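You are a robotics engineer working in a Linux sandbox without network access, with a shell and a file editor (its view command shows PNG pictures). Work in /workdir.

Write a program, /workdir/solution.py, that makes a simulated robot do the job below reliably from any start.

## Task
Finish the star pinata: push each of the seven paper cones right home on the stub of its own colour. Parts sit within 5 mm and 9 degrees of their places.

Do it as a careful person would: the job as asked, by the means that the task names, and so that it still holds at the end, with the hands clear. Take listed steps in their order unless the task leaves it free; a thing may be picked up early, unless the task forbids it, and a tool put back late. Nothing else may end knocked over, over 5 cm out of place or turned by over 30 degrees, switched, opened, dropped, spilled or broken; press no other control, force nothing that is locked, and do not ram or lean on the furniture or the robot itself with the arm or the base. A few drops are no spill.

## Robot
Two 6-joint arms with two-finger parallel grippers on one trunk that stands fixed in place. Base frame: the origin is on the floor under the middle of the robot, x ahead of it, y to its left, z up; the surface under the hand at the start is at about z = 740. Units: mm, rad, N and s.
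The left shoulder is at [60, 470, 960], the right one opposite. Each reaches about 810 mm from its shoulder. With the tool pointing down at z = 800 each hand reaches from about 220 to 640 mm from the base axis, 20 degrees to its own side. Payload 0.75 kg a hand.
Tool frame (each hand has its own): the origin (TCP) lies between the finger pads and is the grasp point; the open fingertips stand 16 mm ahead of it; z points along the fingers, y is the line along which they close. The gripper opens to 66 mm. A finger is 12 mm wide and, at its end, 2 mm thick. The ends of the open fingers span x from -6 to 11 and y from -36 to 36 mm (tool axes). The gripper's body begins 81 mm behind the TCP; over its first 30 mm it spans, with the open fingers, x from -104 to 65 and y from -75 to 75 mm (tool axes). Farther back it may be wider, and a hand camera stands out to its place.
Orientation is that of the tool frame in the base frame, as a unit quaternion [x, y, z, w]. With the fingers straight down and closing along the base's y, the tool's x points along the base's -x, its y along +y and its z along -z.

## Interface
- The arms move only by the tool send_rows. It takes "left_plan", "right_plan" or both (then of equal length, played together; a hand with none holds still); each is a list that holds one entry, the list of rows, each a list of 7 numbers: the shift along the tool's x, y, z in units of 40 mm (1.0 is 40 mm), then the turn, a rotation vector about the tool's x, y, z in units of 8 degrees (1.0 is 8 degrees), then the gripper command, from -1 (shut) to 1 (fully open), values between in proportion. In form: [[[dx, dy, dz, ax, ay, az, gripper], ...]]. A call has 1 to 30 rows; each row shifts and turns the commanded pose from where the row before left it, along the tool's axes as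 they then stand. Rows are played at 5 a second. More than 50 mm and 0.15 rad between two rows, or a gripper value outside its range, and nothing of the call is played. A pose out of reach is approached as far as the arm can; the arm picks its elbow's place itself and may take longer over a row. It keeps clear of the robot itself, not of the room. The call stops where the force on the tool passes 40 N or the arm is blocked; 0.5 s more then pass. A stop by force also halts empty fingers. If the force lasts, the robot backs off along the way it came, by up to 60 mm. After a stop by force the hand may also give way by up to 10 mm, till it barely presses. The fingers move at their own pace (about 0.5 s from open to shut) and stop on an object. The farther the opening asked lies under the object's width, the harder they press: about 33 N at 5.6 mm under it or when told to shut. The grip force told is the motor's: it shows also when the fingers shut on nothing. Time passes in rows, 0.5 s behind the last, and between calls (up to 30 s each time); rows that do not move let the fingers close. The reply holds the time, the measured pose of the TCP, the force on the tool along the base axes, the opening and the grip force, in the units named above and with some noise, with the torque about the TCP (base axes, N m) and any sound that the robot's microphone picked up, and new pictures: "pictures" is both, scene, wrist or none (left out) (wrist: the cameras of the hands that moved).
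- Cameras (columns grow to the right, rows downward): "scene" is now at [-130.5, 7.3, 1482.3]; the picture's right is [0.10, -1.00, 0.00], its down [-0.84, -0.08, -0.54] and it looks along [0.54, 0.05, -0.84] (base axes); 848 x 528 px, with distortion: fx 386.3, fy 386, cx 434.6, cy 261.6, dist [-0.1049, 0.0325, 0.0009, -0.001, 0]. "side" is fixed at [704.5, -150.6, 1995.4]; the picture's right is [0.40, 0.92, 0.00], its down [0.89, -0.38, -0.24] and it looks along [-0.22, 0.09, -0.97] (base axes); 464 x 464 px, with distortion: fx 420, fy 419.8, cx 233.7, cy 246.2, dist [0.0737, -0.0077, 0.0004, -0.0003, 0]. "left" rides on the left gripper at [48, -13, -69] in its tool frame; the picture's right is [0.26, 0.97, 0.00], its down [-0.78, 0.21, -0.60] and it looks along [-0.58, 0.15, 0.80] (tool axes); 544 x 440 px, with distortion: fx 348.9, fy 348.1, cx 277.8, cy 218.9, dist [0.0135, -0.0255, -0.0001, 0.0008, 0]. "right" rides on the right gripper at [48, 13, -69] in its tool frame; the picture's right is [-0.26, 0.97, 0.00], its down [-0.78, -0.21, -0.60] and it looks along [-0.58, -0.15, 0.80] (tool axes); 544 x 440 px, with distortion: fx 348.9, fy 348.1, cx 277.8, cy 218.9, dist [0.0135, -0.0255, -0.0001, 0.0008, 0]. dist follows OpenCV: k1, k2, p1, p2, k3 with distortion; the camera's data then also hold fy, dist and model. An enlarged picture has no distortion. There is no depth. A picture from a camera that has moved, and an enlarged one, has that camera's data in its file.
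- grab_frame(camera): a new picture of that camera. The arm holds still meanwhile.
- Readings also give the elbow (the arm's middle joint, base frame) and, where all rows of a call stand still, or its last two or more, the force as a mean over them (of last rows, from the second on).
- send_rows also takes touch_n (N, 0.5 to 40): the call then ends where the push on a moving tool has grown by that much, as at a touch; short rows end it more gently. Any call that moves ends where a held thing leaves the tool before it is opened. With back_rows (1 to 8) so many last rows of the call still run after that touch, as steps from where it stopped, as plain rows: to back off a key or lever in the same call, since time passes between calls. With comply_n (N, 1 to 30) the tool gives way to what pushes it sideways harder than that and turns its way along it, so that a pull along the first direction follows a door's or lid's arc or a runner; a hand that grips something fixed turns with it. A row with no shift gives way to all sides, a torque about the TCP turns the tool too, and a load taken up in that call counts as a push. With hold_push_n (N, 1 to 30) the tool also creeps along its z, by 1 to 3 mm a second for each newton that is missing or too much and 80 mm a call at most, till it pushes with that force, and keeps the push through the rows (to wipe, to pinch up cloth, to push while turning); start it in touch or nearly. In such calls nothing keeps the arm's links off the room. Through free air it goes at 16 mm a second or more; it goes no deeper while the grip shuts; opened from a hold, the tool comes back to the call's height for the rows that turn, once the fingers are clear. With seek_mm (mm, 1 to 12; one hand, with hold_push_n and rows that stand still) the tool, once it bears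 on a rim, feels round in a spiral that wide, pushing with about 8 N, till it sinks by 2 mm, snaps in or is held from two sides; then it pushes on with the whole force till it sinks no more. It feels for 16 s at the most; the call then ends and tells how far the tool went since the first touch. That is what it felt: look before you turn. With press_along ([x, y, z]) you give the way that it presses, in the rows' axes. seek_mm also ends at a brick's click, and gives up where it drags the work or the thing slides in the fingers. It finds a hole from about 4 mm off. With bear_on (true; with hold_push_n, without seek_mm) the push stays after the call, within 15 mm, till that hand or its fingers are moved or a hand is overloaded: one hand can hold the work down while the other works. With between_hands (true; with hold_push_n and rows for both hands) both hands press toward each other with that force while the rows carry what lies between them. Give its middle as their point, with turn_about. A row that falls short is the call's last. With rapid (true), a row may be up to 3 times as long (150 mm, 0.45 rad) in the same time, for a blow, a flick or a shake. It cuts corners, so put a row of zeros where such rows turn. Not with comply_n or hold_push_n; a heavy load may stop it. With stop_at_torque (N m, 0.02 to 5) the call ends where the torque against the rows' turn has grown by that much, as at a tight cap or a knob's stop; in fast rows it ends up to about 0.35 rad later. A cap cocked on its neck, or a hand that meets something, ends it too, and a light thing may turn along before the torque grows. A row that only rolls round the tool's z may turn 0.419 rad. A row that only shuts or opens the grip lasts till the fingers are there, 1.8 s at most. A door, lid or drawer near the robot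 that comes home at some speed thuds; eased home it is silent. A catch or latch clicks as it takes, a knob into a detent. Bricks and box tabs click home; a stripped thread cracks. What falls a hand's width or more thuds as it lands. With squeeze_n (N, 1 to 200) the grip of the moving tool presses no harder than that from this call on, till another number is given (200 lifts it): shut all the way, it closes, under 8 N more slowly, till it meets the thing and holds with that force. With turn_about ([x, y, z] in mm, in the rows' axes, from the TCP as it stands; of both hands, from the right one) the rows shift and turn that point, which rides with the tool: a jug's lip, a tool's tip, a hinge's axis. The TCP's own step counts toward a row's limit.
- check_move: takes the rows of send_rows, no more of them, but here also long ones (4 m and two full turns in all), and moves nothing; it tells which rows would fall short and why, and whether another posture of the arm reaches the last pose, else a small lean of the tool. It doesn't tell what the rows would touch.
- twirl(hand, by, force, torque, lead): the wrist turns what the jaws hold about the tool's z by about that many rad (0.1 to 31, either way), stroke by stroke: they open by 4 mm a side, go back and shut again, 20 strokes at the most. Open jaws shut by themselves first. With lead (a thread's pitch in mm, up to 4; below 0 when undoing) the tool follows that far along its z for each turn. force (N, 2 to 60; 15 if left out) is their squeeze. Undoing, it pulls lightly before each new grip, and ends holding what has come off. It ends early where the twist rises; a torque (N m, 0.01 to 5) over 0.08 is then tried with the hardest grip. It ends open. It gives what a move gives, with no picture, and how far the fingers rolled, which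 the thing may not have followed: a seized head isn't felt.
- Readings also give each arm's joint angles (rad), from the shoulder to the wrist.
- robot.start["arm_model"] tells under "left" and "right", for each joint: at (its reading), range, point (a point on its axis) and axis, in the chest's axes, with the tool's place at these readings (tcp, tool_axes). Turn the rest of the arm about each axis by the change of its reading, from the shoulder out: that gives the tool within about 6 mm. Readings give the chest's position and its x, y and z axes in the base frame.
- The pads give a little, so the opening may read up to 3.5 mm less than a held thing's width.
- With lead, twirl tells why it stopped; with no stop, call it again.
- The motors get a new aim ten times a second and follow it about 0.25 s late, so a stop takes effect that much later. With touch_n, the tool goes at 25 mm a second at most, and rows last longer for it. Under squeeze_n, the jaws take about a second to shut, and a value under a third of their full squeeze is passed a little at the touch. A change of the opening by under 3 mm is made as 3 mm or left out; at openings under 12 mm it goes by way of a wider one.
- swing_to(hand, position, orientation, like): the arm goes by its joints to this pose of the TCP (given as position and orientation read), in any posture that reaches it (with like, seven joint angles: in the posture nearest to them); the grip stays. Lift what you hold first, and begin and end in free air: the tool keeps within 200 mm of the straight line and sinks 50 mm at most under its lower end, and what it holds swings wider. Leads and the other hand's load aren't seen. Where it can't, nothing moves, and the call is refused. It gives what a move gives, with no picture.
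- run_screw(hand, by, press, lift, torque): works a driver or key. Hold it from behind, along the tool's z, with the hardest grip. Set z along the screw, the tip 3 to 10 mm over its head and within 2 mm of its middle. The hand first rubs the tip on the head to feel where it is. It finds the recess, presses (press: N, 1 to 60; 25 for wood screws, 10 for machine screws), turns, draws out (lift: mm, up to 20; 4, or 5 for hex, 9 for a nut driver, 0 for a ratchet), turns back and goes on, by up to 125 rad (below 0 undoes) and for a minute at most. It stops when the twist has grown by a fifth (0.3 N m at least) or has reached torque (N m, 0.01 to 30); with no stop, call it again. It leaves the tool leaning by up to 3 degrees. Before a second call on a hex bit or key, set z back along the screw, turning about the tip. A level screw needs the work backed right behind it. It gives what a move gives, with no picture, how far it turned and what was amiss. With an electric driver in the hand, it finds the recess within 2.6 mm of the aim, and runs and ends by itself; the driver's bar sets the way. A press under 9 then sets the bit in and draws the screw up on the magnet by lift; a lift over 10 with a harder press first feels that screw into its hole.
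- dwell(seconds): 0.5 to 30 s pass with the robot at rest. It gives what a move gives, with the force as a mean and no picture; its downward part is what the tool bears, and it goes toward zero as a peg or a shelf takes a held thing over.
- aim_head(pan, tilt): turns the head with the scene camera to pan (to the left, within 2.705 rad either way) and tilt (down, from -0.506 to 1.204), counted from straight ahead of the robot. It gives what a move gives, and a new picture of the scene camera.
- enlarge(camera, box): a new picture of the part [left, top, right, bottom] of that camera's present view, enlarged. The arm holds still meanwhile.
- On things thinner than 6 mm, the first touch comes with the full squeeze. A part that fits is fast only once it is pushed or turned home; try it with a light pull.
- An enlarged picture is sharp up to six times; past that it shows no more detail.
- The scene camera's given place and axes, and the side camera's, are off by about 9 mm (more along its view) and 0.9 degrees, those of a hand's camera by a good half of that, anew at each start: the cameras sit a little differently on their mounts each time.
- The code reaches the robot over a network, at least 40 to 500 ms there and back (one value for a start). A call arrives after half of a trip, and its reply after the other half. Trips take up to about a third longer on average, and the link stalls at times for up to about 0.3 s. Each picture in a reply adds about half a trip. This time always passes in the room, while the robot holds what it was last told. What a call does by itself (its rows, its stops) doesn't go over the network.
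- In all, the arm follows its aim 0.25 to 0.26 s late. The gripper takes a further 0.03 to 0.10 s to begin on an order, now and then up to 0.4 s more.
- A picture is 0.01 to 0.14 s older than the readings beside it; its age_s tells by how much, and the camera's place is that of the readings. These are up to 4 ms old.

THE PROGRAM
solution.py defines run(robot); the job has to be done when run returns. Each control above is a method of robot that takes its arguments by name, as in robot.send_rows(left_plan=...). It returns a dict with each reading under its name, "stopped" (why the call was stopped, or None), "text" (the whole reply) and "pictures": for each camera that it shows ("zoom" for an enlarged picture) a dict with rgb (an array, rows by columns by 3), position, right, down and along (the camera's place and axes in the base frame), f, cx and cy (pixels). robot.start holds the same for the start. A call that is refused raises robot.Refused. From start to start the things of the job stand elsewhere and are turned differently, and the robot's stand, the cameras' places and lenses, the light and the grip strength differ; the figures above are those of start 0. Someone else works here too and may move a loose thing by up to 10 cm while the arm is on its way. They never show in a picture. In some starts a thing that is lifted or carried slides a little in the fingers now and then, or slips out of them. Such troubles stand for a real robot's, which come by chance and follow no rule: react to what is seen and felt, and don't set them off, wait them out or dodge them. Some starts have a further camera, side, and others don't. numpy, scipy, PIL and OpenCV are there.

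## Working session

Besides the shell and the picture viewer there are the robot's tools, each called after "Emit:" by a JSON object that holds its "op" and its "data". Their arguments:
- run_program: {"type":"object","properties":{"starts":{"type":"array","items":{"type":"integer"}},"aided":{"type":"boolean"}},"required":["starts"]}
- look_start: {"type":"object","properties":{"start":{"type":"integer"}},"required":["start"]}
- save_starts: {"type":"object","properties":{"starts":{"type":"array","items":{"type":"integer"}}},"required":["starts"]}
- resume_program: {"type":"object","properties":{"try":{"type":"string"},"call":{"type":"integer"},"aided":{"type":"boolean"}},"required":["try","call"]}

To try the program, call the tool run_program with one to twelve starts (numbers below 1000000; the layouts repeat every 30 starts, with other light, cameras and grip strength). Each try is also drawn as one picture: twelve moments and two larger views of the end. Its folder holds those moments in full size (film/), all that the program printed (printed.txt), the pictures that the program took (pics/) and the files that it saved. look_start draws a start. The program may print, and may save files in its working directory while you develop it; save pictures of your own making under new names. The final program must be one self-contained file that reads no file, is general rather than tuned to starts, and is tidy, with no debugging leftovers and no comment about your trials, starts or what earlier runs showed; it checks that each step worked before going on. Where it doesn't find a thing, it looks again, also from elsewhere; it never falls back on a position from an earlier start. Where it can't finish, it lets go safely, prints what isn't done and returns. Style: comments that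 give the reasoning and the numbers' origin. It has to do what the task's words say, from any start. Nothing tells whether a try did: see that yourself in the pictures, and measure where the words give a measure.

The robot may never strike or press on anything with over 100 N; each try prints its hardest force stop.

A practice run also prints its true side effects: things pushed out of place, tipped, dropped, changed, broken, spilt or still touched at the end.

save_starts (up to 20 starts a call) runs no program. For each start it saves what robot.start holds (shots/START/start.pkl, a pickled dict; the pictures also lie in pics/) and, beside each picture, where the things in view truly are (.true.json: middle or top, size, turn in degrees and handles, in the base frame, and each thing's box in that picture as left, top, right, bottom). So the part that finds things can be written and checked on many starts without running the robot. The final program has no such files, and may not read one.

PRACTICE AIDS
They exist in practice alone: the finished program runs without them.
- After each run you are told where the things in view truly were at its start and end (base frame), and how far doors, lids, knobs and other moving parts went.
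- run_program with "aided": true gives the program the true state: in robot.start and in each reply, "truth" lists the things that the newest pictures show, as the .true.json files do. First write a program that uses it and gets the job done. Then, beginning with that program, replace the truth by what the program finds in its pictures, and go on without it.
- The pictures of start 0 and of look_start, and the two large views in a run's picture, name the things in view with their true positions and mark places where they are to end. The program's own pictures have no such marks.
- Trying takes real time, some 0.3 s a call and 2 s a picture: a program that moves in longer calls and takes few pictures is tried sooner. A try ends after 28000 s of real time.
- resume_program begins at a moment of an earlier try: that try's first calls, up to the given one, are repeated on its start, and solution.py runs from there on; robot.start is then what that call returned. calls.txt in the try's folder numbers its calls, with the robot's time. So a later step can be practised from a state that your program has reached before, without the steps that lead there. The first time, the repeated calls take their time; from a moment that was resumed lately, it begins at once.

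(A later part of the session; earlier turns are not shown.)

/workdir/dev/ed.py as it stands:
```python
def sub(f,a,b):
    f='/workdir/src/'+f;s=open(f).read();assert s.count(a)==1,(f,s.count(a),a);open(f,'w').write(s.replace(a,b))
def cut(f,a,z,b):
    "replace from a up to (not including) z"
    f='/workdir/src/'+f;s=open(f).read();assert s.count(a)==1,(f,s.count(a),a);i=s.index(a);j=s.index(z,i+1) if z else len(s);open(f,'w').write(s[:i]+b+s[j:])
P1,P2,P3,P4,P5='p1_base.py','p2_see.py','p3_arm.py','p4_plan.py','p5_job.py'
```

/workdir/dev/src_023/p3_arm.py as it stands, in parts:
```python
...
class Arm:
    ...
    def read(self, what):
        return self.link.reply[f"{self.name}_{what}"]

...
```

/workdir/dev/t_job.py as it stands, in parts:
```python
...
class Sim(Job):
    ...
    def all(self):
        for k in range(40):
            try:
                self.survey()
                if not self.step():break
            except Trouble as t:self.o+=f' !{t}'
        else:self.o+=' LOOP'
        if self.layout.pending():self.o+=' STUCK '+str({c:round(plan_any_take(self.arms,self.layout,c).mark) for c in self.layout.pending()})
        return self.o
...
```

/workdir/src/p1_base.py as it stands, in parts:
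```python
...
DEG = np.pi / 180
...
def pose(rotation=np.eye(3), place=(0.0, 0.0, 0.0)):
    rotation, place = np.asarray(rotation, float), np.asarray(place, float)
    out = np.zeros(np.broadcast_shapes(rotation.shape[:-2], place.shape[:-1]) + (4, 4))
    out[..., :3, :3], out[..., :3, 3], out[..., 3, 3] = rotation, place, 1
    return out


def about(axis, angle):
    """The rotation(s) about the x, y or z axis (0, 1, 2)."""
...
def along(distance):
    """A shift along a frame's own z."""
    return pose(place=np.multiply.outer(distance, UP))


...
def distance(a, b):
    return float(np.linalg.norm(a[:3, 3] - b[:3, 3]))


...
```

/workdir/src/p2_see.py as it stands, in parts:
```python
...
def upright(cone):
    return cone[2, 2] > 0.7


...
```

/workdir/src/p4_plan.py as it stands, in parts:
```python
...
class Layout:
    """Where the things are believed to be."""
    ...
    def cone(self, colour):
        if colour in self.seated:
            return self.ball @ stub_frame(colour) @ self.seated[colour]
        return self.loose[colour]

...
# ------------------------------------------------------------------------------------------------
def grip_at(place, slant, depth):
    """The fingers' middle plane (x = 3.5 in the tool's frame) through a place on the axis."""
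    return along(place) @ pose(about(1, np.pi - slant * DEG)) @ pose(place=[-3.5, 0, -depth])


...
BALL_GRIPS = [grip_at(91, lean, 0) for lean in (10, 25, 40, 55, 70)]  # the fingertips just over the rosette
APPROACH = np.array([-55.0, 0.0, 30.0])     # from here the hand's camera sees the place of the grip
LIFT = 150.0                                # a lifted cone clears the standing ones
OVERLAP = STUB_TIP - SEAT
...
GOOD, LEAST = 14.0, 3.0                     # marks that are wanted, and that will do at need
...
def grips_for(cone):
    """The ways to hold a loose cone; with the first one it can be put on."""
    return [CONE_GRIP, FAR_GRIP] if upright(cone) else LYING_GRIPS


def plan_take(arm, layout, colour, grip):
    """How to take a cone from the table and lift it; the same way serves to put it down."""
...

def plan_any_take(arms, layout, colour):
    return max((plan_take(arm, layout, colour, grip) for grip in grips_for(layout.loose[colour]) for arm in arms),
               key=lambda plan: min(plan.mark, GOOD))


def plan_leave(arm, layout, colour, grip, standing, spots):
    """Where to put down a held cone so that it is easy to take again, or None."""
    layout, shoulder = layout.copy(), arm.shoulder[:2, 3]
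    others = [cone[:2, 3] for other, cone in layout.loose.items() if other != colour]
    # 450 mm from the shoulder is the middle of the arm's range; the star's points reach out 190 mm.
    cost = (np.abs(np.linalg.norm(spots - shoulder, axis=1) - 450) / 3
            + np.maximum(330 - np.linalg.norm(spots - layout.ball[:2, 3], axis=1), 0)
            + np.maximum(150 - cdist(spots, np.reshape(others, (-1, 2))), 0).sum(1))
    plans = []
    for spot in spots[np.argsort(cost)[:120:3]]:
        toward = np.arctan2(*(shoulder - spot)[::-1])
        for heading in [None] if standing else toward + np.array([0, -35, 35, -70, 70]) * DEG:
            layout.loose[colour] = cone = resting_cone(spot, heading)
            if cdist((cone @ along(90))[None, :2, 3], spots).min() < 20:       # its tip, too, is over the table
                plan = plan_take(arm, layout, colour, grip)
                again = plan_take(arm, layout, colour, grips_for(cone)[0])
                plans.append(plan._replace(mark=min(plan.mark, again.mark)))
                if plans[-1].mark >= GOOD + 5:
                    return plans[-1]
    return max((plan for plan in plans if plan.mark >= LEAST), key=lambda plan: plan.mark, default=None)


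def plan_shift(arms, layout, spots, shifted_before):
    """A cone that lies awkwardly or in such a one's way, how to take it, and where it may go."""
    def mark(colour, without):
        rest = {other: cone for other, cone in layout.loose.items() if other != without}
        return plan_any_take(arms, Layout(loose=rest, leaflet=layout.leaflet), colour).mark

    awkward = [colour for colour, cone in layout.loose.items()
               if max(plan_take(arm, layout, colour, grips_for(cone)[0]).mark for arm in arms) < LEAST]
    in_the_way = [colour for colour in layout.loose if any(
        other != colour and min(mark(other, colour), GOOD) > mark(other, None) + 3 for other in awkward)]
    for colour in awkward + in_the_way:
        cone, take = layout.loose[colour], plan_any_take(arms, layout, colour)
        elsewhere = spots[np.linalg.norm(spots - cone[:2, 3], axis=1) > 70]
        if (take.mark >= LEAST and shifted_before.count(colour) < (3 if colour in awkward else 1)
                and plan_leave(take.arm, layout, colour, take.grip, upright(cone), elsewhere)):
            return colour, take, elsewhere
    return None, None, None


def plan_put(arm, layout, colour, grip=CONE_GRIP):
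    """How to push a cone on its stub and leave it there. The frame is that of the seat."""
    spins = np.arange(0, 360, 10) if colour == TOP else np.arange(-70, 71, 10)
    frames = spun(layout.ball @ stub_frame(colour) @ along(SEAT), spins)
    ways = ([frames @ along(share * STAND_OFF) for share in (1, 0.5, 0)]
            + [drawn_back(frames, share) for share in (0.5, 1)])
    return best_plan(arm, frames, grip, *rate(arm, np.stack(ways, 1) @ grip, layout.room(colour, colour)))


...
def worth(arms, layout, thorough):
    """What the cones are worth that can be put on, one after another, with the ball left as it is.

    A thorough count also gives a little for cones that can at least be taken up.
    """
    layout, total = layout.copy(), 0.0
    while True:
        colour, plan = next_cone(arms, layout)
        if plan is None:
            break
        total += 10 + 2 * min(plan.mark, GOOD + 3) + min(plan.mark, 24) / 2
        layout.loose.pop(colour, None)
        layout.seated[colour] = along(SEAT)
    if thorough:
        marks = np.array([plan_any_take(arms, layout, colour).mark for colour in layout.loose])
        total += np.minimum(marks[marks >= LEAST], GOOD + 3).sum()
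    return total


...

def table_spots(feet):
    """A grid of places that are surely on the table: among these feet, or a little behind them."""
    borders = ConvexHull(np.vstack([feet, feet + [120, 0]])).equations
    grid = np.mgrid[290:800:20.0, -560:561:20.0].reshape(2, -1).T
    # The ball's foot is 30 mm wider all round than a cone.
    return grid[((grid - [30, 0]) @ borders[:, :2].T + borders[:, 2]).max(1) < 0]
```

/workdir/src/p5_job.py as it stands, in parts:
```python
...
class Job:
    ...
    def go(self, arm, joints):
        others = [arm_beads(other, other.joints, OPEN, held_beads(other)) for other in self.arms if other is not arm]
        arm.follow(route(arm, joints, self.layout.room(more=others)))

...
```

View /tmp/m.jpg

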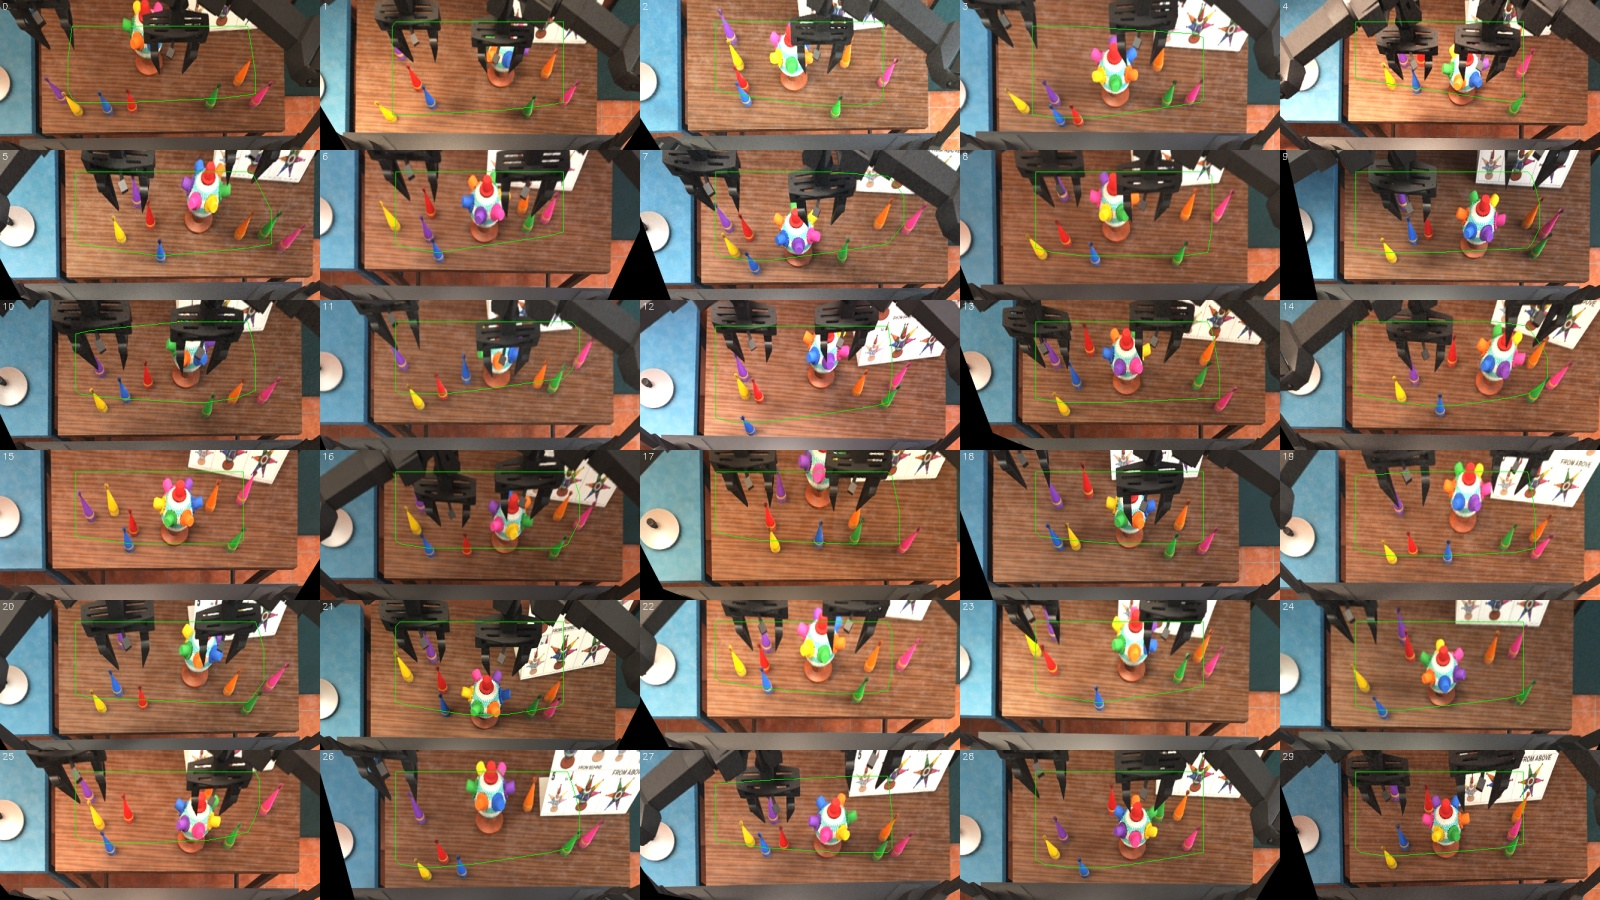

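```bash
cd /workdir && cat > /tmp/e.py <<'EOF'
exec(open('/workdir/dev/ed.py').read())
cut(P4,'def table_spots(feet):',None,'''def table_spots(feet):
    """A grid of places that are surely on the table: among these feet, behind or beside them.

    The table is wider than the robot's shoulders and stands square to it within 5 degrees.
    """
    beside = [np.c_[feet[:, 0] + 0.09 * np.abs(feet[:, 1] - y), np.full(len(feet), y)]
              for y in (-425, 425)]
    feet = np.vstack([feet, *beside])
    borders = ConvexHull(np.vstack([feet, feet + [120, 0]])).equations
    grid = np.mgrid[290:800:20.0, -560:561:20.0].reshape(2, -1).T
    # The ball's foot is 30 mm wider all round than a cone.
    return grid[((grid - [30, 0]) @ borders[:, :2].T + borders[:, 2]).max(1) < 0]


''')
EOF
python3 /tmp/e.py; time python3 dev/t_job.py drop $(seq 100 159) > /tmp/drop.txt; cut -c1-220 /tmp/drop.txt
```

```text
100  |r[410. -80.]-132 |r[410. -80.]-30 yeL25 grR23 orR25 piR25 puL25 |r[410. -80.]30 blL19 ![[457. 110.] -112] reL4>[490. 340.] |r[590. -80.]38 |r[547.  56.]38 |l[590. 100.]113 |l[590. 100.]120 blR7 reL31 25s
101  |r[ 450. -100.]-142 |r[ 450. -100.]-60 yeL28 grR25 orR24 ![[ 577. -229.] -9] piR25 puL24 |r[ 450. -160.]30 blL25 |l[630.   0.]30 orR22>[ 490. -340.] |l[452. -65.]-20 |r[452. -65.]-90 orR14 reL29 24s
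102  |r[310.  20.]-15 yeL25 grR23 orR25 piR25 ![[ 463. -318.] -113] piR20 puL25 blL19 reL26 7s
103  |r[410. -40.]-30 yeL25 grR23 orR25 piR25 ![[ 435. -204.] -50] puL25 blL17 |l[410. -40.]15 piR19 reL25 10s
104  |r[ 390. -100.]-45 yeL25 grR25 orR25 piR25 puL25 ![[420.  55.] 135] |r[ 430. -260.]15 blR24 reL14>[490. 340.] STUCK {'purple': -3, 'red': 32} 28s
105  |r[430. -40.]-60 |l[430. -40.]-30 yeL16 grR23 ![[ 495. -355.] 143] grR20 orR22 piR25 puL23 |l[430. -40.]45 blL19 reL27 10s
106  |r[410. -80.]-30 yeL25 grR23 orR25 piR25 ![[ 488. -175.] -130] puL25 |l[570.  60.]30 blL19 piR14 reL28 12s
107  |r[592. -38.]-54 |r[592. -38.]-135 yeL29 ![[548.  53.] 60] grR25 orR25 blR25 |r[592. -38.]173 |r[592. -38.]120 piR25 |r[592. -38.]-158 |r[592. -38.]-150 puL6>[490. 340.] |r[592. -38.]-110 |r[592. -38.]-30 puL19 STUC
108  |r[430.   0.]-71 |l[430.   0.]-30 yeL18 ![[527.  76.] 87] yeL16 grR23 orR17 piR25 puL23 blL17 reL15 8s
109  |r[ 489. -104.]-34 |r[ 489. -104.]-45 yeL29 grR23 orR25 piR25 ![[ 386. -486.] -144] piR19 puL25 |l[550.  40.]-65 |l[550.  40.]-157 |l[550.  40.]-165 blR19 reL26 11s
110  |r[414. -16.]-97 |l[414. -16.]-30 yeL25 grR23 orR24 piR25 puL20 ![[621.  89.] 87] blL25 |r[ 410. -100.]-30 STUCK {'purple': -23, 'red': 27} 35s
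111  |l[328. -30.]-15 yeL21 orR22 piR25 grR19 ![[ 371. -123.] 29] puL25 blL19 |l[588.  91.]-15 |l[594.  13.]-15 grR14>[ 450. -380.] |l[371.  -7.]-15 grR19 reL26 30s
112  |r[ 490. -120.]-60 yeL25 grR25 ![[ 390. -180.] 113] orR25 piR25 puL17 |l[570.  -0.]-25 |l[570.  -0.]-0 grR15 blL17 reL22 9s
113  |r[409. -74.]-130 |r[409. -74.]-30 yeL25 grR22 orR15 ![[ 435. -231.] 166] piR25 puL25 |r[470. -40.]-165 |l[470. -40.]150 orR16 blL19 reL30 10s
114  |r[417. -20.]-17 |l[417. -20.]-30 yeL25 grR23 ![[ 379. -266.] -38] grR20 orR22 piR24 puL16 blL17 reL24 8s
115  |r[450.   0.]-21 |l[450.   0.]-30 yeL25 grR23 piR25 puL23 |l[450.   0.]-150 |l[450.   0.]150 orR25 ![[545. -94.] 0] blL25 |r[ 450. -320.]135 |r[ 570. -320.]135 STUCK {'orange': 32, 'red': 27} 37s
116  |r[370. -80.]-161 |r[370. -80.]-60 yeL25 grR25 ![[ 441. -458.] -177] orR20 puL25 |r[490. -60.]-120 blR19 STUCK {'green': -10, 'pink': 2, 'red': 39} 37s
117  |r[410. -80.]-30 yeL25 ![[345.  49.] -175] grR25 orR24 piR25 puL25 |l[410. -80.]-15 blL19 reL6>[490. 340.] |r[ 530. -120.]-15 yeL8>[450. 200.] |r[448. -63.]-115 |l[448. -63.]-135 yeL19 reL32 31s
118  |l[ 350. -100.]-30 yeL23 orR25 grR19 ![[ 541. -296.] -169] puL24 blL17 STUCK {'green': -1, 'pink': 3, 'red': 25} 32s
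119  |r[410. -80.]-30 yeL25 grR23 orR25 ![[ 554. -377.] 71] piR25 puL25 |l[410. -80.]-15 blL25 orR25>[ 490. -420.] orR16 reL14 11s
120  |l[410. -60.]87 |r[410. -60.]-30 yeL22 grR23 orR25 ![[ 437. -180.] -6] piR25 puL24 |l[410. -60.]-15 blL25 |l[610.   0.]-15 orR26>[ 510. -480.] |l[ 410. -120.]-45 orR19 reL26 27s
121  |r[370.  -0.]51 |l[370.  -0.]-30 yeL25 grR23 ![[ 370. -122.] -146] orR25 piR25 puL23 blL19 grR8 reL27 11s
122  |l[370.   0.]-30 yeL25 grR23 orR25 piR25 puL23 blL19 reL27 ![[405. 134.] -33] |r[ 430. -160.]-30 reL28>[490. 340.] reL18 20s
123  |l[407.  12.]-30 yeL25 ![[441. 113.] -25] grR25 orR19 piR29 puL23 blL19 |l[ 350. -120.]-30 yeL25>[510. 440.] yeL8 reL33 27s
124  |r[448. -98.]-60 yeL27 grR25 piR25 orR25 puL25 |r[448. -98.]-0 blL19 reL25 ![[538. 146.] 160] reL11 10s
125  |r[ 390. -100.]-45 yeL25 grR23 orR25 piR25 ![[ 381. -361.] 36] puL25 |r[ 490. -100.]-8 |r[ 490. -100.]105 piR19 blL19 |r[ 390. -120.]105 reL25 14s
126  |r[410.   0.]-30 yeL29 grR23 piR25 ![[ 510. -173.] 44] orR20 puL25 blL19 |l[410.   0.]105 piR21>[ 490. -340.] piR19 reL24 19s
127  |l[389.  -3.]-30 yeL29 grR23 orR25 piR25 ![[ 514. -376.] 97] piR19 puL23 blL19 reL26 8s
128  |l[390. -60.]-30 yeL25 grR23 orR19 piR25 puL23 ![[471. 125.] 29] blL23 puL25>[510. 420.] puL19 reL26 9s
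129  |r[ 419. -162.]-60 yeL24 grR25 orR21 piR25 ![[ 416. -254.] -80] puL27 |r[470. -80.]-0 piR17 blL19 reL18 11s
130  |r[410. -80.]-132 |r[410. -80.]-30 yeL25 grR23 orR25 piR25 puL25 |r[410. -80.]30 blL19 ![[472. -11.] 137] |r[ 390. -140.]30 blL4 reL22 13s
131  |r[ 450. -100.]-142 |r[ 450. -100.]-60 yeL28 grR25 orR24 piR25 ![[ 509. -362.] 30] puL24 |r[ 450. -160.]15 blL19 piR8>[ 590. -380.] piR19 |r[450. -60.]15 reL28 12s
132  |r[310.  20.]-15 yeL25 grR23 orR25 piR25 puL25 blL19 ![[300. 222.] -43] reL26>[490. 340.] |r[330. -40.]-0 blL15 reL27 11s
133  |r[410. -40.]-30 yeL25 grR23 orR25 piR25 ![[ 338. -338.] -144] puL25 blL17 piR4>[ 510. -480.] piR16 reL26 8s
134  |r[ 390. -100.]-45 yeL25 grR25 orR25 piR25 puL25 |r[445. -85.]-150 |l[445. 120.]-150 |l[390. 120.]-150 blR19 ![[295.  17.] 14] |l[450. 280.]-150 blL17 |l[370.  80.]-150 reR25 27s
135  |r[430. -40.]-60 |l[430. -40.]-30 yeL16 grR23 orR22 piR25 ![[ 477. -207.] 81] puL23 |l[430. -40.]-5 blL16 |l[495.  25.]-5 |l[606.  35.]-5 piR9>[ 490. -340.] piR15 reL17 31s
136  |r[410. -80.]-30 yeL25 grR23 orR25 piR25 puL22 |l[410. -80.]15 blL19 reL17 ![[478.   8.] -58] |r[ 410. -240.]15 reL18>[490. 340.] |r[410.   0.]15 reL25 36s
137  |r[592. -38.]-54 |r[592. -38.]-135 yeL29 grR22 orR25 blR25 ![[ 591. -120.] -76] |r[592. -38.]173 |r[592. -38.]142 |r[592. -38.]120 piR25 |r[450. -38.]120 |r[ 450. -120.]120 puL6>[490. 340.] |r[ 450. -120.]75 puL25 S
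138  |r[430.   0.]-71 |l[430.   0.]-30 yeL18 grR23 orR17 piR25 puL23 ![[519. 184.] -48] blL25 puL13>[490. 340.] puL19 reL15 7s
139  |r[ 489. -104.]-34 |r[ 489. -104.]-45 yeL29 grR23 orR25 piR25 ![[ 405. -370.] -17] piR19 puL25 |l[550.  40.]-65 |l[550.  40.]-157 |l[550.  40.]-165 blR19 reL26 10s
140  |r[414. -16.]-97 |l[414. -16.]-30 yeL25 grR23 orR24 piR25 puL20 ![[529.  31.] 61] blL25 |r[ 410. -100.]-30 STUCK {'purple': -22, 'red': 27} 38s
141  |l[328. -30.]-15 yeL21 orR22 piR25 ![[ 338. -368.] -165] grR19 puL25 blL19 STUCK {'pink': -5, 'red': 30} 22s
142  |r[ 490. -120.]-60 yeL25 ![[449. 269.] 126] yeL23 grR25 orR25 piR25 puL17 |r[450. -80.]-0 blL19 reL26 9s
143  |r[409. -74.]-130 |r[409. -74.]-30 yeL25 grR22 orR15 piR25 puL25 |l[409. -74.]15 blL19 reL28 ![[522. 342.] -105] reL25 9s
144  |r[417. -20.]-17 |l[417. -20.]-30 yeL25 grR23 orR22 ![[ 582. -186.] -127] orR15 piR24 puL16 blL17 reL24 9s
145  |r[450.   0.]-21 |l[450.   0.]-30 yeL25 grR23 piR25 puL23 ![[596. 246.] 95] puL20 |l[450.   0.]-150 |l[450.   0.]150 orR25 blL19 reL24 10s
146  |r[370. -80.]-161 |r[370. -80.]-60 yeL25 grR25 orR20 piR25 puL25 |l[490. -60.]-5 |r[490. -60.]105 blR19 reL28 ![[362. 120.] 159] reL19>[490. 340.] reL17 12s
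147  |r[410. -80.]-30 yeL25 ![[445.  63.] 0] grR25 orR24 piR25 puL25 |l[410. -80.]-15 blL19 |l[410. -80.]-0 reL6>[490. 340.] |r[ 390. -180.]-0 yeL25>[470. 180.] |r[ 430. -100.]-135 yeL17 reL30 52s
148  |l[ 350. -100.]-30 yeL23 ![[472. 155.] 139] orR25 grR21 piR25 puL22 blL17 STUCK {'yellow': -6, 'red': 17} 20s
149  |r[410. -80.]-30 yeL25 grR23 orR25 ![[ 508. -197.] -16] piR25 puL25 |l[410. -80.]-15 blL25 |l[410. -80.]-30 orR20>[ 510. -420.] orR16 reL26 21s
150  |l[410. -60.]87 |r[410. -60.]-30 yeL22 grR23 orR25 piR25 ![[ 410. -371.] -112] piR20 puL24 |l[410. -60.]15 blL19 reL28 9s
151  |r[370.  -0.]51 |l[370.  -0.]-30 yeL25 grR23 orR25 piR25 puL23 blL19 ![[311. 151.] 171] STUCK {'blue': -11, 'red': 32} 24s
152  |l[370.   0.]-30 yeL25 grR23 orR25 piR25 puL23 ![[418.  97.] -164] blL24 |r[ 370. -140.]0 puR18 reL28 9s
153  |l[407.  12.]-30 yeL25 grR21 orR19 piR25 puL23 ![[417. 206.] 138] blL13 STUCK {'purple': 2, 'red': 20} 29s
154  |r[448. -98.]-60 yeL27 grR25 piR25 ![[ 523. -368.] -33] orR24 puL25 |r[448. -98.]-0 blL19 piR28>[ 470. -420.] piR19 reL25 9s
155  |r[ 390. -100.]-45 yeL25 ![[407. 154.] 89] yeL23 grR23 orR25 piR25 puL25 |r[ 390. -100.]30 blL9 reL24 11s
156  |r[410.   0.]-30 yeL29 grR23 piR25 orR22 puL23 blL19 reL28 ![[559. 269.] 79] reL25 7s
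157  |l[389.  -3.]-30 yeL29 ![[377. 357.] 119] yeL23 grR23 orR25 piR25 puL23 blL19 reL26 9s
158  |l[390. -60.]-30 yeL25 grR23 orR19 ![[ 444. -308.] -92] orR19 piR25 puL23 blL17 reL26 7s
159  |r[ 419. -162.]-60 yeL24 grR25 orR21 piR25 puL23 |r[ 410. -100.]-15 blL19 reL24 ![[480. -23.] -3] |r[398. -75.]-15 |r[369.  33.]-15 |l[430. 280.]-15 reR28>[ 510. -460.] |l[370.   0.]-15 reR25 25s
real	9m34.199s
user	18m34.646s
sys	0m0.940s
```

```bash
cd /workdir && grep -c STUCK /tmp/drop.txt && cat > /tmp/e.py <<'EOF'
exec(open('/workdir/dev/ed.py').read())
cut(P4,'def grip_at(place','APPROACH = ','''def grip_at(place, slant, depth, roll=0):
    """The fingers' middle plane (x = 3.5 in the tool's frame) through a place on the axis."""
    lean = pose(about(1, np.pi - slant * DEG) @ about(2, roll * DEG))
    return along(place) @ lean @ pose(place=[-3.5, 0, -depth])


# On a cone's collar. At 47 degrees the tassel just clears the gripper's body and the hand's camera
# the table, and that camera looks past the cone's mouth at the stub. Over a lying cone the body
# needs 10 degrees more; the other grips serve only to lay it down in a better place.
CONE_GRIP = grip_at(16, 47, 4)
FAR_GRIP = grip_at(50, 62, 4)               # reaches 30 mm farther, to fetch a cone nearer
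LYING_GRIPS = ([grip_at(16, slant, 4) for slant in (57, 80, 100, 120, 138)]
               + [grip_at(16, slant, 4, 180) for slant in (60, 80, 100, 120)])
# On a stub, with the fingertips just over the rosette.
BALL_GRIPS = [grip_at(91, lean, 0) for lean in (10, 25, 40, 55, 70)]
''')
EOF
python3 /tmp/e.py; time python3 dev/t_job.py drop $(grep STUCK /tmp/drop.txt | cut -d' ' -f1) 107 137 | sort -u | cut -c1-330
```

```text
12
104  |r[ 390. -100.]-45 yeL25 grR25 orR25 piR25 puL25 ![[420.  55.] 135] |r[ 430. -260.]15 blR24 reL14>[490. 340.] puL47>[390. 160.] |r[370. -80.]15 puL19 reL28 10s
107  |r[592. -38.]-54 |r[592. -38.]-135 yeL29 ![[548.  53.] 60] grR25 orR25 blR25 |r[592. -38.]173 |r[592. -38.]120 piR25 |r[592. -38.]-158 |r[592. -38.]-150 puL6>[490. 340.] |r[592. -38.]-110 |r[592. -38.]-30 puL19 STUCK {'yellow': -23, 'red': 28} 38s
107  |r[592. -38.]-54 |r[592. -38.]-135 yeL29 ![[548.  53.] 60] grR25 orR25 blR25 |r[592. -38.]173 |r[592. -38.]120 piR25 |r[592. -38.]-158 |r[592. -38.]-150 puL6>[490. 340.] |r[592. -38.]-110 |r[592. -38.]-30 puL19 STUCK {'yellow': -23, 'red': 28} 39s
110  |r[414. -16.]-97 |l[414. -16.]-30 yeL25 grR23 orR24 piR25 puL20 ![[621.  89.] 87] blL25 |r[ 410. -100.]-30 STUCK {'purple': -23, 'red': 27} 23s
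115  |r[450.   0.]-21 |l[450.   0.]-30 yeL25 grR23 piR25 puL23 |l[450.   0.]-150 |l[450.   0.]150 orR25 ![[545. -94.] 0] blL25 |r[ 450. -320.]135 |r[ 570. -320.]135 STUCK {'orange': 32, 'red': 27} 24s
116  |r[370. -80.]-161 |r[370. -80.]-60 yeL25 grR25 ![[ 441. -458.] -177] orR20 puL25 |r[490. -60.]-120 blR19 STUCK {'green': -10, 'pink': 2, 'red': 39} 22s
118  |l[ 350. -100.]-30 yeL23 orR25 grR19 ![[ 541. -296.] -169] puL24 blL17 STUCK {'green': -1, 'pink': 3, 'red': 25} 18s
137  |r[592. -38.]-54 |r[592. -38.]-135 yeL29 grR22 orR25 blR25 ![[ 591. -120.] -76] |r[592. -38.]173 |r[592. -38.]142 |r[592. -38.]120 piR25 |r[450. -38.]120 |r[ 450. -120.]120 puL6>[490. 340.] |r[ 450. -120.]75 puL25 STUCK {'blue': -23, 'red': 28} 29s
140  |r[414. -16.]-97 |l[414. -16.]-30 yeL25 grR23 orR24 piR25 puL20 ![[529.  31.] 61] blL25 |r[ 410. -100.]-30 STUCK {'purple': -22, 'red': 27} 25s
141  |l[328. -30.]-15 yeL21 orR22 piR25 ![[ 338. -368.] -165] grR19 puL25 blL19 piR4>[ 470. -360.] piR19 reL27 6s
148  |l[ 350. -100.]-30 yeL23 ![[472. 155.] 139] orR25 grR21 piR25 puL22 blL17 yeL39>[490. 340.] yeL15 reL25 5s
151  |r[370.  -0.]51 |l[370.  -0.]-30 yeL25 grR23 orR25 piR25 puL23 blL19 ![[311. 151.] 171] STUCK {'blue': -11, 'red': 32} 14s
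153  |l[407.  12.]-30 yeL25 grR21 orR19 piR25 puL23 ![[417. 206.] 138] blL13 puL22>[510. 440.] puL19 reL28 7s
real	2m27.119s
user	4m49.145s
sys	0m0.206s
```

```bash
cd /workdir && cat > /tmp/e.py <<'EOF'
exec(open('/workdir/dev/ed.py').read())
sub(P4,'''               + [grip_at(16, slant, 4, 180) for slant in (60, 80, 100, 120)])
''','''               + [grip_at(16, slant, 4, 180) for slant in (60, 80, 100, 120)]
               # Leaning sideways reaches 70 mm farther; the lower finger then just clears the table.
               + [pose(about(2, lean * DEG)) @ grip_at(16, slant, 10, roll)
                  for slant, lean, roll in product((100, 75, 125), (-20, 20), (0, 180))])
''')
cut(P4,'def plan_any_take','def plan_leave','''def plan_takes(arms, layout, colour):
    """The ways to take a cone with either arm and any grip, as far as they will do."""
    cone = layout.loose[colour]
    plans = (plan_take(arm, layout, colour, grip) for grip in grips_for(cone)
             for arm in arms if distance(cone, arm.shoulder) < REACH)
    return (plan for plan in plans if plan.mark >= LEAST)


def ease_of_taking(arms, layout, colour):
    best = 0
    for plan in plan_takes(arms, layout, colour):
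        best = max(best, plan.mark)
        if best >= GOOD + 3:
            return GOOD + 3
    return best


''')
cut(P4,'def plan_shift','def plan_put','''def plan_shift(arms, layout, spots, shifted_before):
    """A cone that lies awkwardly or in such a one's way, how to take it, and where it may go."""
    def ease(colour, without):
        rest = {other: cone for other, cone in layout.loose.items() if other != without}
        return ease_of_taking(arms, Layout(loose=rest, leaflet=layout.leaflet), colour)

    awkward = [colour for colour, cone in layout.loose.items() if all(
        plan_take(arm, layout, colour, grips_for(cone)[0]).mark < LEAST for arm in arms)]
    in_the_way = [colour for colour in layout.loose if any(
        other != colour and ease(other, colour) > ease(other, None) + 3 for other in awkward)]
    for colour in awkward + in_the_way:
        if shifted_before.count(colour) >= (3 if colour in awkward else 1):
            continue
        cone = layout.loose[colour]
        elsewhere = spots[np.linalg.norm(spots - cone[:2, 3], axis=1) > 70]
        for take in sorted(plan_takes(arms, layout, colour), key=lambda plan: -min(plan.mark, GOOD)):
            if plan_leave(take.arm, layout, colour, take.grip, upright(cone), elsewhere):
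                return colour, take, elsewhere
    return None, None, None


''')
sub(P4,"< 840:","< REACH:")
sub(P4,"LIFT = 150.0 ","REACH = 840.0                               # from a shoulder to a cone on the table, at the most\nLIFT = 150.0 ")
cut(P4,"        marks = np.array([plan_any_take","    return total","        total += sum(ease_of_taking(arms, layout, colour) for colour in layout.loose)\n")
EOF
python3 /tmp/e.py; sed -i 's/round(plan_any_take(self.arms,self.layout,c).mark)/round(ease_of_taking(self.arms,self.layout,c))/' dev/t_job.py;  time python3 dev/t_job.py drop 107 110 115 116 118 137 140 151 | cut -c1-330
```

```text
107  |r[592. -38.]-54 |r[592. -38.]-135 yeL29 ![[548.  53.] 60] grR25 orR25 blR25 |r[592. -38.]173 |r[592. -38.]120 piR25 |r[592. -38.]-158 reL28>[490. 340.] |l[ 450. -100.]-165 puL8>[450. 220.] |r[ 450. -100.]-60 puL19 |r[ 450. -100.]-90 yeL22>[570. 220.] yeL16 reL24 47s
110  |r[414. -16.]-97 |l[414. -16.]-30 yeL25 grR23 orR24 piR25 puL20 ![[621.  89.] 87] blL25 puL13>[490. 340.] puL19 |r[470. -80.]-30 reL26 6s
115  |r[450.   0.]-21 |l[450.   0.]-30 yeL25 grR23 piR25 puL23 |l[450.   0.]-150 |l[450.   0.]150 orR25 ![[545. -94.] 0] blL25 |r[ 450. -320.]135 |r[ 570. -320.]135 STUCK {'orange': 17, 'red': 17} 28s
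116  |r[370. -80.]-161 |r[370. -80.]-60 yeL25 grR25 ![[ 441. -458.] -177] orR20 puL25 |r[490. -60.]-120 blR19 STUCK {'green': 0, 'pink': 0, 'red': 17} 20s
118  |l[ 350. -100.]-30 yeL23 orR25 grR19 ![[ 541. -296.] -169] puL24 blL17 STUCK {'green': 0, 'pink': 0, 'red': 17} 18s
137  |r[592. -38.]-54 |r[592. -38.]-135 yeL29 grR22 orR25 blR25 ![[ 591. -120.] -76] |r[592. -38.]173 |r[592. -38.]142 |r[592. -38.]120 piR25 |r[430. -38.]120 |r[ 430. -480.]120 puL6>[490. 340.] |r[430.  40.]105 puL25 blR33>[ 510. -460.] blR16 |r[430. -40.]105 reL27 23s
140  |r[414. -16.]-97 |l[414. -16.]-30 yeL25 grR23 orR24 piR25 puL20 ![[529.  31.] 61] blL25 |r[ 410. -100.]-30 puL25>[490. 340.] puL16 |l[ 410. -100.]-45 reL27 17s
151  |r[370.  -0.]51 |l[370.  -0.]-30 yeL25 grR23 orR25 piR25 puL23 blL19 ![[311. 151.] 171] STUCK {'blue': 0, 'red': 17} 18s
real	1m35.310s
user	2m56.337s
sys	0m0.191s
```

```bash
cd /workdir && grep -l "robot's body" runs/*/texts.txt; grep -B3 "robot's body" runs/024_start31/texts.txt | cut -c1-900 | head -20; grep -n "SURVEY\|Trouble\|plan \|dropped\|stroke\|FOLLOW" runs/024_start31/log.txt | cut -c1-260 | sed -n 1,40p
```

```text
runs/024_start31/texts.txt
PLAY right n1 bias [ 1.7 -1.7  0.1 -0.4 -0.1  1.1] from [ 64.3  24.5 119.7 -71.5  36.4 -61.3] to [ 64.3  24.5 119.7 -71.5  36.4 -61.3]
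c525 ('send_rows',) time: 1031.3 | left_position: [358.7, 560.3, 1103.9] | left_orientation: [0.002, 1.0, 0.002, 0.006] | left_wrist_force: [-0.1, -0.3, -0.4] | left_mean force: [-0.16, -0.15, 0.11] | left_ft_torque: [-0.02, -0.03, -0.03] | left_finger_gap: 65.6 | left_grasp_force: 0.1 | left_joint angles: [-0.293, -0.157, 0.0, 1.6, 0.0, 1.686, -0.298] | left_elbow: [71.0, 473.1, 1265.8] | right_position: [344.5, -143.9, 813.4] | right_orientation: [0.937, 0.048, 0.347, -0.004] | right_wrist_force: [6.8, 2.0, -6.6] | right_mean force: [7.08, 2.95, -6.71] | right_ft_torque: [-0.09, -0.56, -0.09] | right_finger_gap: 65.6 | right_grasp_force: 0.0 | right_joint angles: [1.119, 0.428, 0.0, 2.091, -1.258, 0.639, -1.063] | right_elbow: [137.9, -309.0, 1208.1] | right joints allow a turn about the tool's z of: [4.014, -1.92] | chest position: [0.1, -0.1, 960.0] | chest axes: [[1.0, 0.0, 0.0], [0
PLAY right n4 bias [ 1.7 -1.7  0.1 -0.4 -0.1  1.1] from [ 64.3  24.5 119.7 -71.5  36.4 -61.3] to [ 62.   30.  116.8 -76.5  34.4 -57.6]
c526 ('send_rows',) time: 1032.5 | left_position: [358.7, 560.3, 1103.9] | left_orientation: [0.002, 1.0, 0.002, 0.006] | left_wrist_force: [-0.5, -0.2, 0.8] | left_ft_torque: [-0.02, 0.01, -0.01] | left_finger_gap: 65.6 | left_grasp_force: 0.1 | left_joint angles: [-0.293, -0.157, 0.0, 1.6, 0.0, 1.686, -0.298] | left_elbow: [71.0, 473.1, 1265.8] | right_position: [344.6, -142.6, 814.0] | right_orientation: [0.936, 0.05, 0.347, -0.004] | right_wrist_force: [5.4, -2.9, -4.8] | right_ft_torque: [-0.04, -0.6, 0.13] | right_finger_gap: 65.6 | right_grasp_force: 0.1 | right_joint angles: [1.119, 0.428, 0.0, 2.089, -1.262, 0.637, -1.066] | right_elbow: [138.1, -309.9, 1208.1] | right hand out of reach, approached as far as the arm can: row 1 (row 1: the arm would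 meet the robot's body; short by 10.0 mm and 0.0 rad) | right joints allow a turn about the tool's z of: [0.0, 0.0] | chest position:
--
PLAY right n1 bias [ 1.9 -1.1 -0.4  0.5 -0.   1.1] from [ 64.3  24.2 119.9 -71.1  36.3 -61.8] to [ 64.3  24.2 119.9 -71.1  36.3 -61.8]
c544 ('send_rows',) time: 1064.9 | left_position: [358.7, 560.3, 1103.9] | left_orientation: [0.002, 1.0, 0.002, 0.006] | left_wrist_force: [-0.9, -0.2, -0.5] | left_ft_torque: [0.01, 0.04, -0.04] | left_finger_gap: 65.6 | left_grasp_force: 0.2 | left_joint angles: [-0.293, -0.157, 0.0, 1.6, 0.0, 1.686, -0.298] | left_elbow: [71.0, 473.1, 1265.8] | right_position: [344.2, -145.4, 814.4] | right_orientation: [0.938, 0.051, 0.344, -0.001] | right_wrist_force: [6.9, -3.9, -3.5] | right_ft_torque: [0.05, -0.41, 0.41] | right_finger_gap: 65.6 | right_grasp_force: 0.1 | right_joint angles: [1.115, 0.421, 0.0, 2.093, -1.243, 0.637, -1.087] | right_elbow: [137.9, -311.0, 1210.0] | right joints allow a turn about the tool's z of: [0.0, 0.0] | chest position: [0.1, -0.1, 960.0] | chest axes: [[1.0, 0.0, 0.0], [0.0, 1.0, 0.0], [0.0, 0.0, 1.0]] | head pan, tilt: [-0.051, 0.778]
PLAY right n1 bias [ 2.1 -1.  -0.4  0.5 -0.1  1.6] from [ 64.3  24.2 119.9 -71.1  36.3 -61.8] to [ 64.3  24.2 119.9 -71.1  36.3 -61.8]
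c545 ('send_rows',) time: 1065.8 | left_position: [358.7, 560.3, 1103.9] | left_orientation: [0.002, 1.0, 0.002, 0.006] | left_wrist_force: [-0.3, 0.3, 0.8] | left_ft_torque: [0.0, 0.05, -0.02] | left_finger_gap: 65.6 | left_grasp_force: 0.0 | left_joint angles: [-0.293, -0.157, 0.0, 1.6, 0.0, 1.686, -0.298] | left_elbow: [71.0, 473.1, 1265.8] | right_position: [344.2, -145.2, 814.6] | right_orientation: [0.938, 0.051, 0.344, -0.001] | right_wrist_force: [5.8, -3.4, -3.6] | right_ft_torque: [-0.02, -0.4, 0.38] | right_finger_gap: 65.6 | right_grasp_force: 0.0 | right_joint angles: [1.115, 0.421, 0.0, 2.093, -1.243, 0.637, -1.087] | right_elbow: [137.9, -311.0, 1210.0] | right hand out of reach, approached as far as the arm can: row 1 (row 1: the arm would meet the robot's body; short by 5.0 mm and 0.017 rad) | right joints allow a turn about the tool's z of: [0.0, 0.0] | chest position: 
--
PLAY right n61 bias [0. 0. 0. 0. 0. 0.] from [ 57.3   6.5 114.1 -11.9  50.6  49.9] to [ 64.2  24.  119.9 109.5 -33.5 117.7]
c555 ('send_rows',) time: 1091.2 | left_position: [358.7, 560.3, 1103.9] | left_orientation: [0.003, 1.0, 0.002, 0.006] | left_wrist_force: [0.6, -0.1, -0.6] | left_ft_torque: [-0.01, -0.04, 0.02] | left_finger_gap: 65.6 | left_grasp_force: 0.1 | left_joint angles: [-0.293, -0.157, 0.0, 1.6, 0.0, 1.686, -0.298] | left_elbow: [71.0, 473.1, 1265.8] | right_position: [358.2, -102.5, 1001.2] | right_orientation: [0.629, 0.545, 0.546, -0.096] | right_wrist_force: [0.2, 0.5, 1.4] | right_ft_torque: [-0.1, 0.08, 0.03] | right_finger_gap: 65.6 | right_grasp_force: 0.1 | right_joint angles: [0.89, -0.026, 0.0, 2.255, 0.002, -0.26, 2.599] | right_elbow: [92.1, -430.0, 1261.0] | right joints allow a turn about the tool's z of: [0.524, -5.585] | chest position: [0.1, -0.1, 960.0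] | chest axes: [[1.0, 0.0, 0.0], [0.0, 1.0, 0.0], [0.0, 0.0, 1.0]] | head pan, tilt: [-0.051, 0.778]
c556 ('send_rows',) time: 1097.9 | left_position: [358.7, 560.3, 1103.9] | left_orientation: [0.003, 1.0, 0.002, 0.006] | left_wrist_force: [-0.4, 0.2, -0.4] | left_ft_torque: [0.01, 0.01, 0.02] | left_finger_gap: 65.6 | left_grasp_force: 0.0 | left_joint angles: [-0.293, -0.157, 0.0, 1.6, 0.0, 1.686, -0.298] | left_elbow: [71.0, 473.1, 1265.8] | right_position: [339.4, -148.3, 808.3] | right_orientation: [0.943, 0.046, 0.33, -0.009] | right_wrist_force: [-1.3, -3.5, 1.4] | right_ft_torque: [-0.02, 0.01, 0.06] | right_finger_gap: 65.6 | right_grasp_force: 0.0 | right_joint angles: [1.108, 0.417, 0.0, 2.114, 1.902, -0.602, 2.07] | right_elbow: [138.1, -312.0, 1209.9] | right joints allow a turn about the tool's z of: [0.873, -5.061] | chest position: [0.1, -0.1, 960.0] | chest axes: [[1.0, 0.0, 0.0], [0.0, 1.0, 0.0], [0.0, 0.0, 1.0]] | head pan, tilt: [-0.051, 0.778]
c557 ('send_rows',) time: 1098.8 | left_position: [358.7, 560.3, 1103.9] | left_orientation: [0.003, 1.0, 0.002, 0.006] | left_wrist_force: [0.4, -0.9, -0.6] | left_ft_torque: [-0.01, -0.03, -0.06] | left_finger_gap: 65.6 | left_grasp_force: 0.0 | left_joint angles: [-0.293, -0.157, 0.0, 1.6, 0.0, 1.686, -0.298] | left_elbow: [71.0, 473.1, 1265.8] | right_position: [339.3, -146.7, 807.4] | right_orientation: [0.944, 0.047, 0.328, -0.011] | right_wrist_force: [-1.0, -2.7, 0.1] | right_ft_torque: [-0.14, -0.23, -0.05] | right_finger_gap: 65.6 | right_grasp_force: 0.0 | right_joint angles: [1.108, 0.422, 0.0, 2.107, 1.909, -0.597, 2.063] | right_elbow: [139.0, -310.9, 1209.2] | right hand out of reach, approached as far as the arm can: row 1 (row 1: the arm would meet the robot's body; short by 9.0 mm and 0.035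 rad) | right joints allow a turn about the tool's z of: [0.175, -5.061] | chest 
2:c16 t12 SURVEY ball [525.2 -95.9] 133.0 loose ye(297,444) gr(334,-227) or(533,-320) pi(397,-412) pu(614,401) bl(369,247) re(455,313) seated  missing [] leaf [ 831. -367.]
8:c33 t38 SURVEY ball [444.8 -41.8] 134.1 loose ye(297,444) gr(333,-227) or(533,-320) pi(397,-412) pu(614,401) bl(369,247) re(455,313) seated  missing [] leaf [ 831. -367.]
15:c50 t61 SURVEY ball [444.8 -41.8] 134.1 loose ye(297,444) gr(333,-227) or(533,-320) pi(397,-412) pu(614,401) bl(369,247) re(455,313) seated  missing [] leaf [ 831. -367.]
22:c67 t86 SURVEY ball [444.8 -41.8] 134.1 loose ye(297,444) gr(334,-227) or(533,-320) pi(397,-412) pu(614,401) bl(369,247) re(455,313) seated  missing [] leaf [ 831. -367.]
24:c68 t86 stroke right to [370.   0.] -30 20 [ 36.4  14.6  94.5  36.2  44.2 -57.9]
33:c102 t156 SURVEY ball [360.6   1.1] 38.9 loose ye(297,444) gr(334,-227) or(533,-320) pi(397,-412) pu(614,401) bl(369,247) re(456,313) seated  missing [] leaf [ 831. -367.]
35:c103 t156 stroke left to [370.   0.] -30 25 [-60.9  14.5  90.    6.4  50.3 -11.1]
42:c130 t201 SURVEY ball [368.3   7.5] -26.8 loose ye(297,444) gr(334,-227) or(533,-320) pi(397,-412) pu(614,401) bl(369,247) re(455,313) seated  missing [] leaf [ 831. -367.]
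44:c131 t201 plan yellow left 29 [ 35.5  25.2 133.2 139.5 -62.2 -19.7]
52:The cone is dropped at [295. -29. 986.]
54:Trouble: dropped.
57:c163 t272 SURVEY ball [368.3   7.5] -26.8 loose yeL119(330,-209) gr(338,-252) or(533,-320) pi(397,-412) pu(614,401) bl(369,247) re(455,313) seated  missing [] leaf [ 831. -367.]
59:c164 t272 plan orange right 25 [ 40.3  46.8  82.9 -48.1  72.4 126. ]
101:c218 t382 SURVEY ball [368.2   7.3] -27.0 loose yeL119(330,-209) gr(338,-252) pi(397,-412) pu(614,401) bl(369,247) re(455,313) seated or[ 0.1 -0.1  1.3][0.6 0.4] missing [] leaf [ 831. -367.]
103:c219 t382 plan pink right 25 [-26.4  19.6 147.5 -86.2 -43.7  16.5]
160:c284 t522 SURVEY ball [368.3   8. ] -27.5 loose yeL119(330,-209) gr(338,-252) pu(614,401) bl(369,247) re(455,313) seated or[0.1 0.  2.1][2.4 0.4] pi[ 0.5 -0.2  2.3][-1.   0.8] missing [] leaf [ 831. -367.]
162:c285 t522 plan purple left 23 [  3.4  33.3 113.5  74.1 -26.4 -45.9]
207:c346 t652 SURVEY ball [369.8   7.1] -28.5 loose yeL119(330,-209) gr(338,-252) bl(369,247) re(455,313) seated or[0.  0.3 3. ][4.2 0.2] pi[ 0.3 -0.3  2.6][1.2 0.7] pu[ 0.4 -0.1  0.6][ 1.8 -0.8] missing [] leaf [ 831. -367.]
209:c347 t652 plan blue left 19 [ -9.7  21.5 144.   77.1 -42.2 -19.7]
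255:c404 t776 SURVEY ball [370.    7.2] -28.5 loose yeL119(330,-209) gr(338,-252) re(455,313) seated or[0.  0.3 3.1][4.1 0.2] pi[-0.  -0.9  2.5][3.1 1.3] pu[ 0.2 -0.4  1.2][ 3.  -1.2] bl[0.1 0.  0.7][ 0.2 -0.2] missing [] leaf [ 831. -367.]
257:c405 t776 stroke left to [410.  40.] -30 25 [-59.3  23.5  73.4   3.5  72.5 -10.4]
265:c430 t822 SURVEY ball [409.9  44.2] -30.0 loose yeL119(330,-209) gr(338,-252) re(455,313) seated or[-0.   0.3  3.1][4.  0.2] pi[-0.1 -0.6  3.2][2.5 1.6] pu[ 0.1 -0.4  1.2][ 3.3 -1.1] bl[ 0.  -0.   0.8][ 0.4 -0.1] missing [] leaf [ 831. -367.]
267:c431 t822 plan yellow right 8 [ 66.8  37.9  93.1 -29.9  80.9 -38.4]
316:c488 t948 SURVEY ball [409.4  45.4] -31.2 loose gr(338,-252) re(455,313) seated ye[0.2 0.1 1.8][ 0.9 -0.2] or[-0.   0.4  3. ][4.1 0.2] pi[-0.  -0.6  3.1][2.5 1.6] pu[-0.1 -0.7  1.7][ 4.5 -0.6] bl[ 0.  -0.   1.3][ 1.3 -0.1] missing [] leaf [ 831. -367.]
318:c489 t948 plan green right 20 [  3.1  20.7 144.6 -88.2 -43.7  18.9]
323:The cone is dropped at [ 439. -123. 1058.]
325:Trouble: dropped.
328:c513 t1004 SURVEY ball [409.4  45.4] -31.2 loose grL-172(398,-123) re(455,313) seated ye[0.2 0.1 1.8][ 0.9 -0.2] or[-0.   0.4  3. ][4.1 0.2] pi[ 0.  -0.6  3.1][2.5 1.6] pu[-0.1 -0.7  1.7][ 4.4 -0.6] bl[ 0.  -0.1  1.3][ 1.4 -0.1] missing [] leaf [ 831. -367
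330:c514 t1004 plan green right 5 [ 64.5  24.4 120.3 -72.9  36.7 -59.6]
333:Trouble: the right arm fell short: out of reach.
335:c533 t1041 SURVEY ball [409.4  45.4] -31.2 loose grL-172(398,-123) re(456,313) seated ye[0.2 0.1 1.8][ 0.9 -0.2] or[-0.   0.3  3. ][4.1 0.2] pi[-0.  -0.6  3.1][2.6 1.5] pu[-0.1 -0.7  1.7][ 4.5 -0.6] bl[ 0.  -0.1  1.3][ 1.4 -0.1] missing [] leaf [ 831. -367
337:c534 t1041 plan green right 5 [ 64.5  24.4 120.3 -72.9  36.7 -59.6]
339:Trouble: the right arm fell short: out of reach.
341:c551 t1074 SURVEY ball [409.4  45.4] -31.2 loose grL-172(398,-123) re(455,313) seated ye[0.2 0.1 1.9][ 0.9 -0.2] or[-0.   0.4  3. ][4.1 0.2] pi[-0.  -0.6  3.1][2.5 1.6] pu[-0.1 -0.7  1.7][ 4.5 -0.6] bl[ 0.  -0.1  1.3][ 1.4 -0.1] missing [] leaf [ 831. -367
343:c552 t1074 plan green right 5 [ 64.5  24.4 120.4 107.1 -34.  120.4]
345:FOLLOW right c 554 557 aligned True from [ 57.3   6.5 114.1 -11.9  50.6  49.9] via [ 54.3  -9.8 121.4  -1.9  57.1  59.1] [ 51.1  -2.3 128.2   0.   17.2 148.7] [ 51.1  -2.3 128.2   0.  -17.2 148.7] [ 47.9   5.4 135.2 102.  -58.1 139.7] [ 64.2  24.  119.9 10
346:Trouble: the right arm fell short: out of reach.
348:c565 t1115 SURVEY ball [409.4  45.4] -31.2 loose grL-172(398,-123) re(455,313) seated ye[0.2 0.1 1.8][ 0.9 -0.2] or[-0.   0.4  3. ][4.1 0.3] pi[-0.  -0.6  3.1][2.5 1.6] pu[-0.2 -0.7  1.7][ 4.5 -0.6] bl[ 0.  -0.1  1.3][ 1.3 -0.1] missing [] leaf [ 831. -367
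350:c566 t1115 plan green right 5 [ 64.5  24.4 120.3 -72.9  36.7 -59.6]
357:c592 t1167 SURVEY ball [409.4  45.4] -31.2 loose grL161(495,-344) re(455,313) seated ye[0.2 0.2 1.9][ 0.8 -0.2] or[-0.   0.4  3. ][4.1 0.2] pi[-0.  -0.6  3.1][2.6 1.6] pu[-0.1 -0.7  1.7][ 4.4 -0.6] bl[ 0.  -0.1  1.3][ 1.3 -0.1] missing [] leaf [ 831. -367.
```

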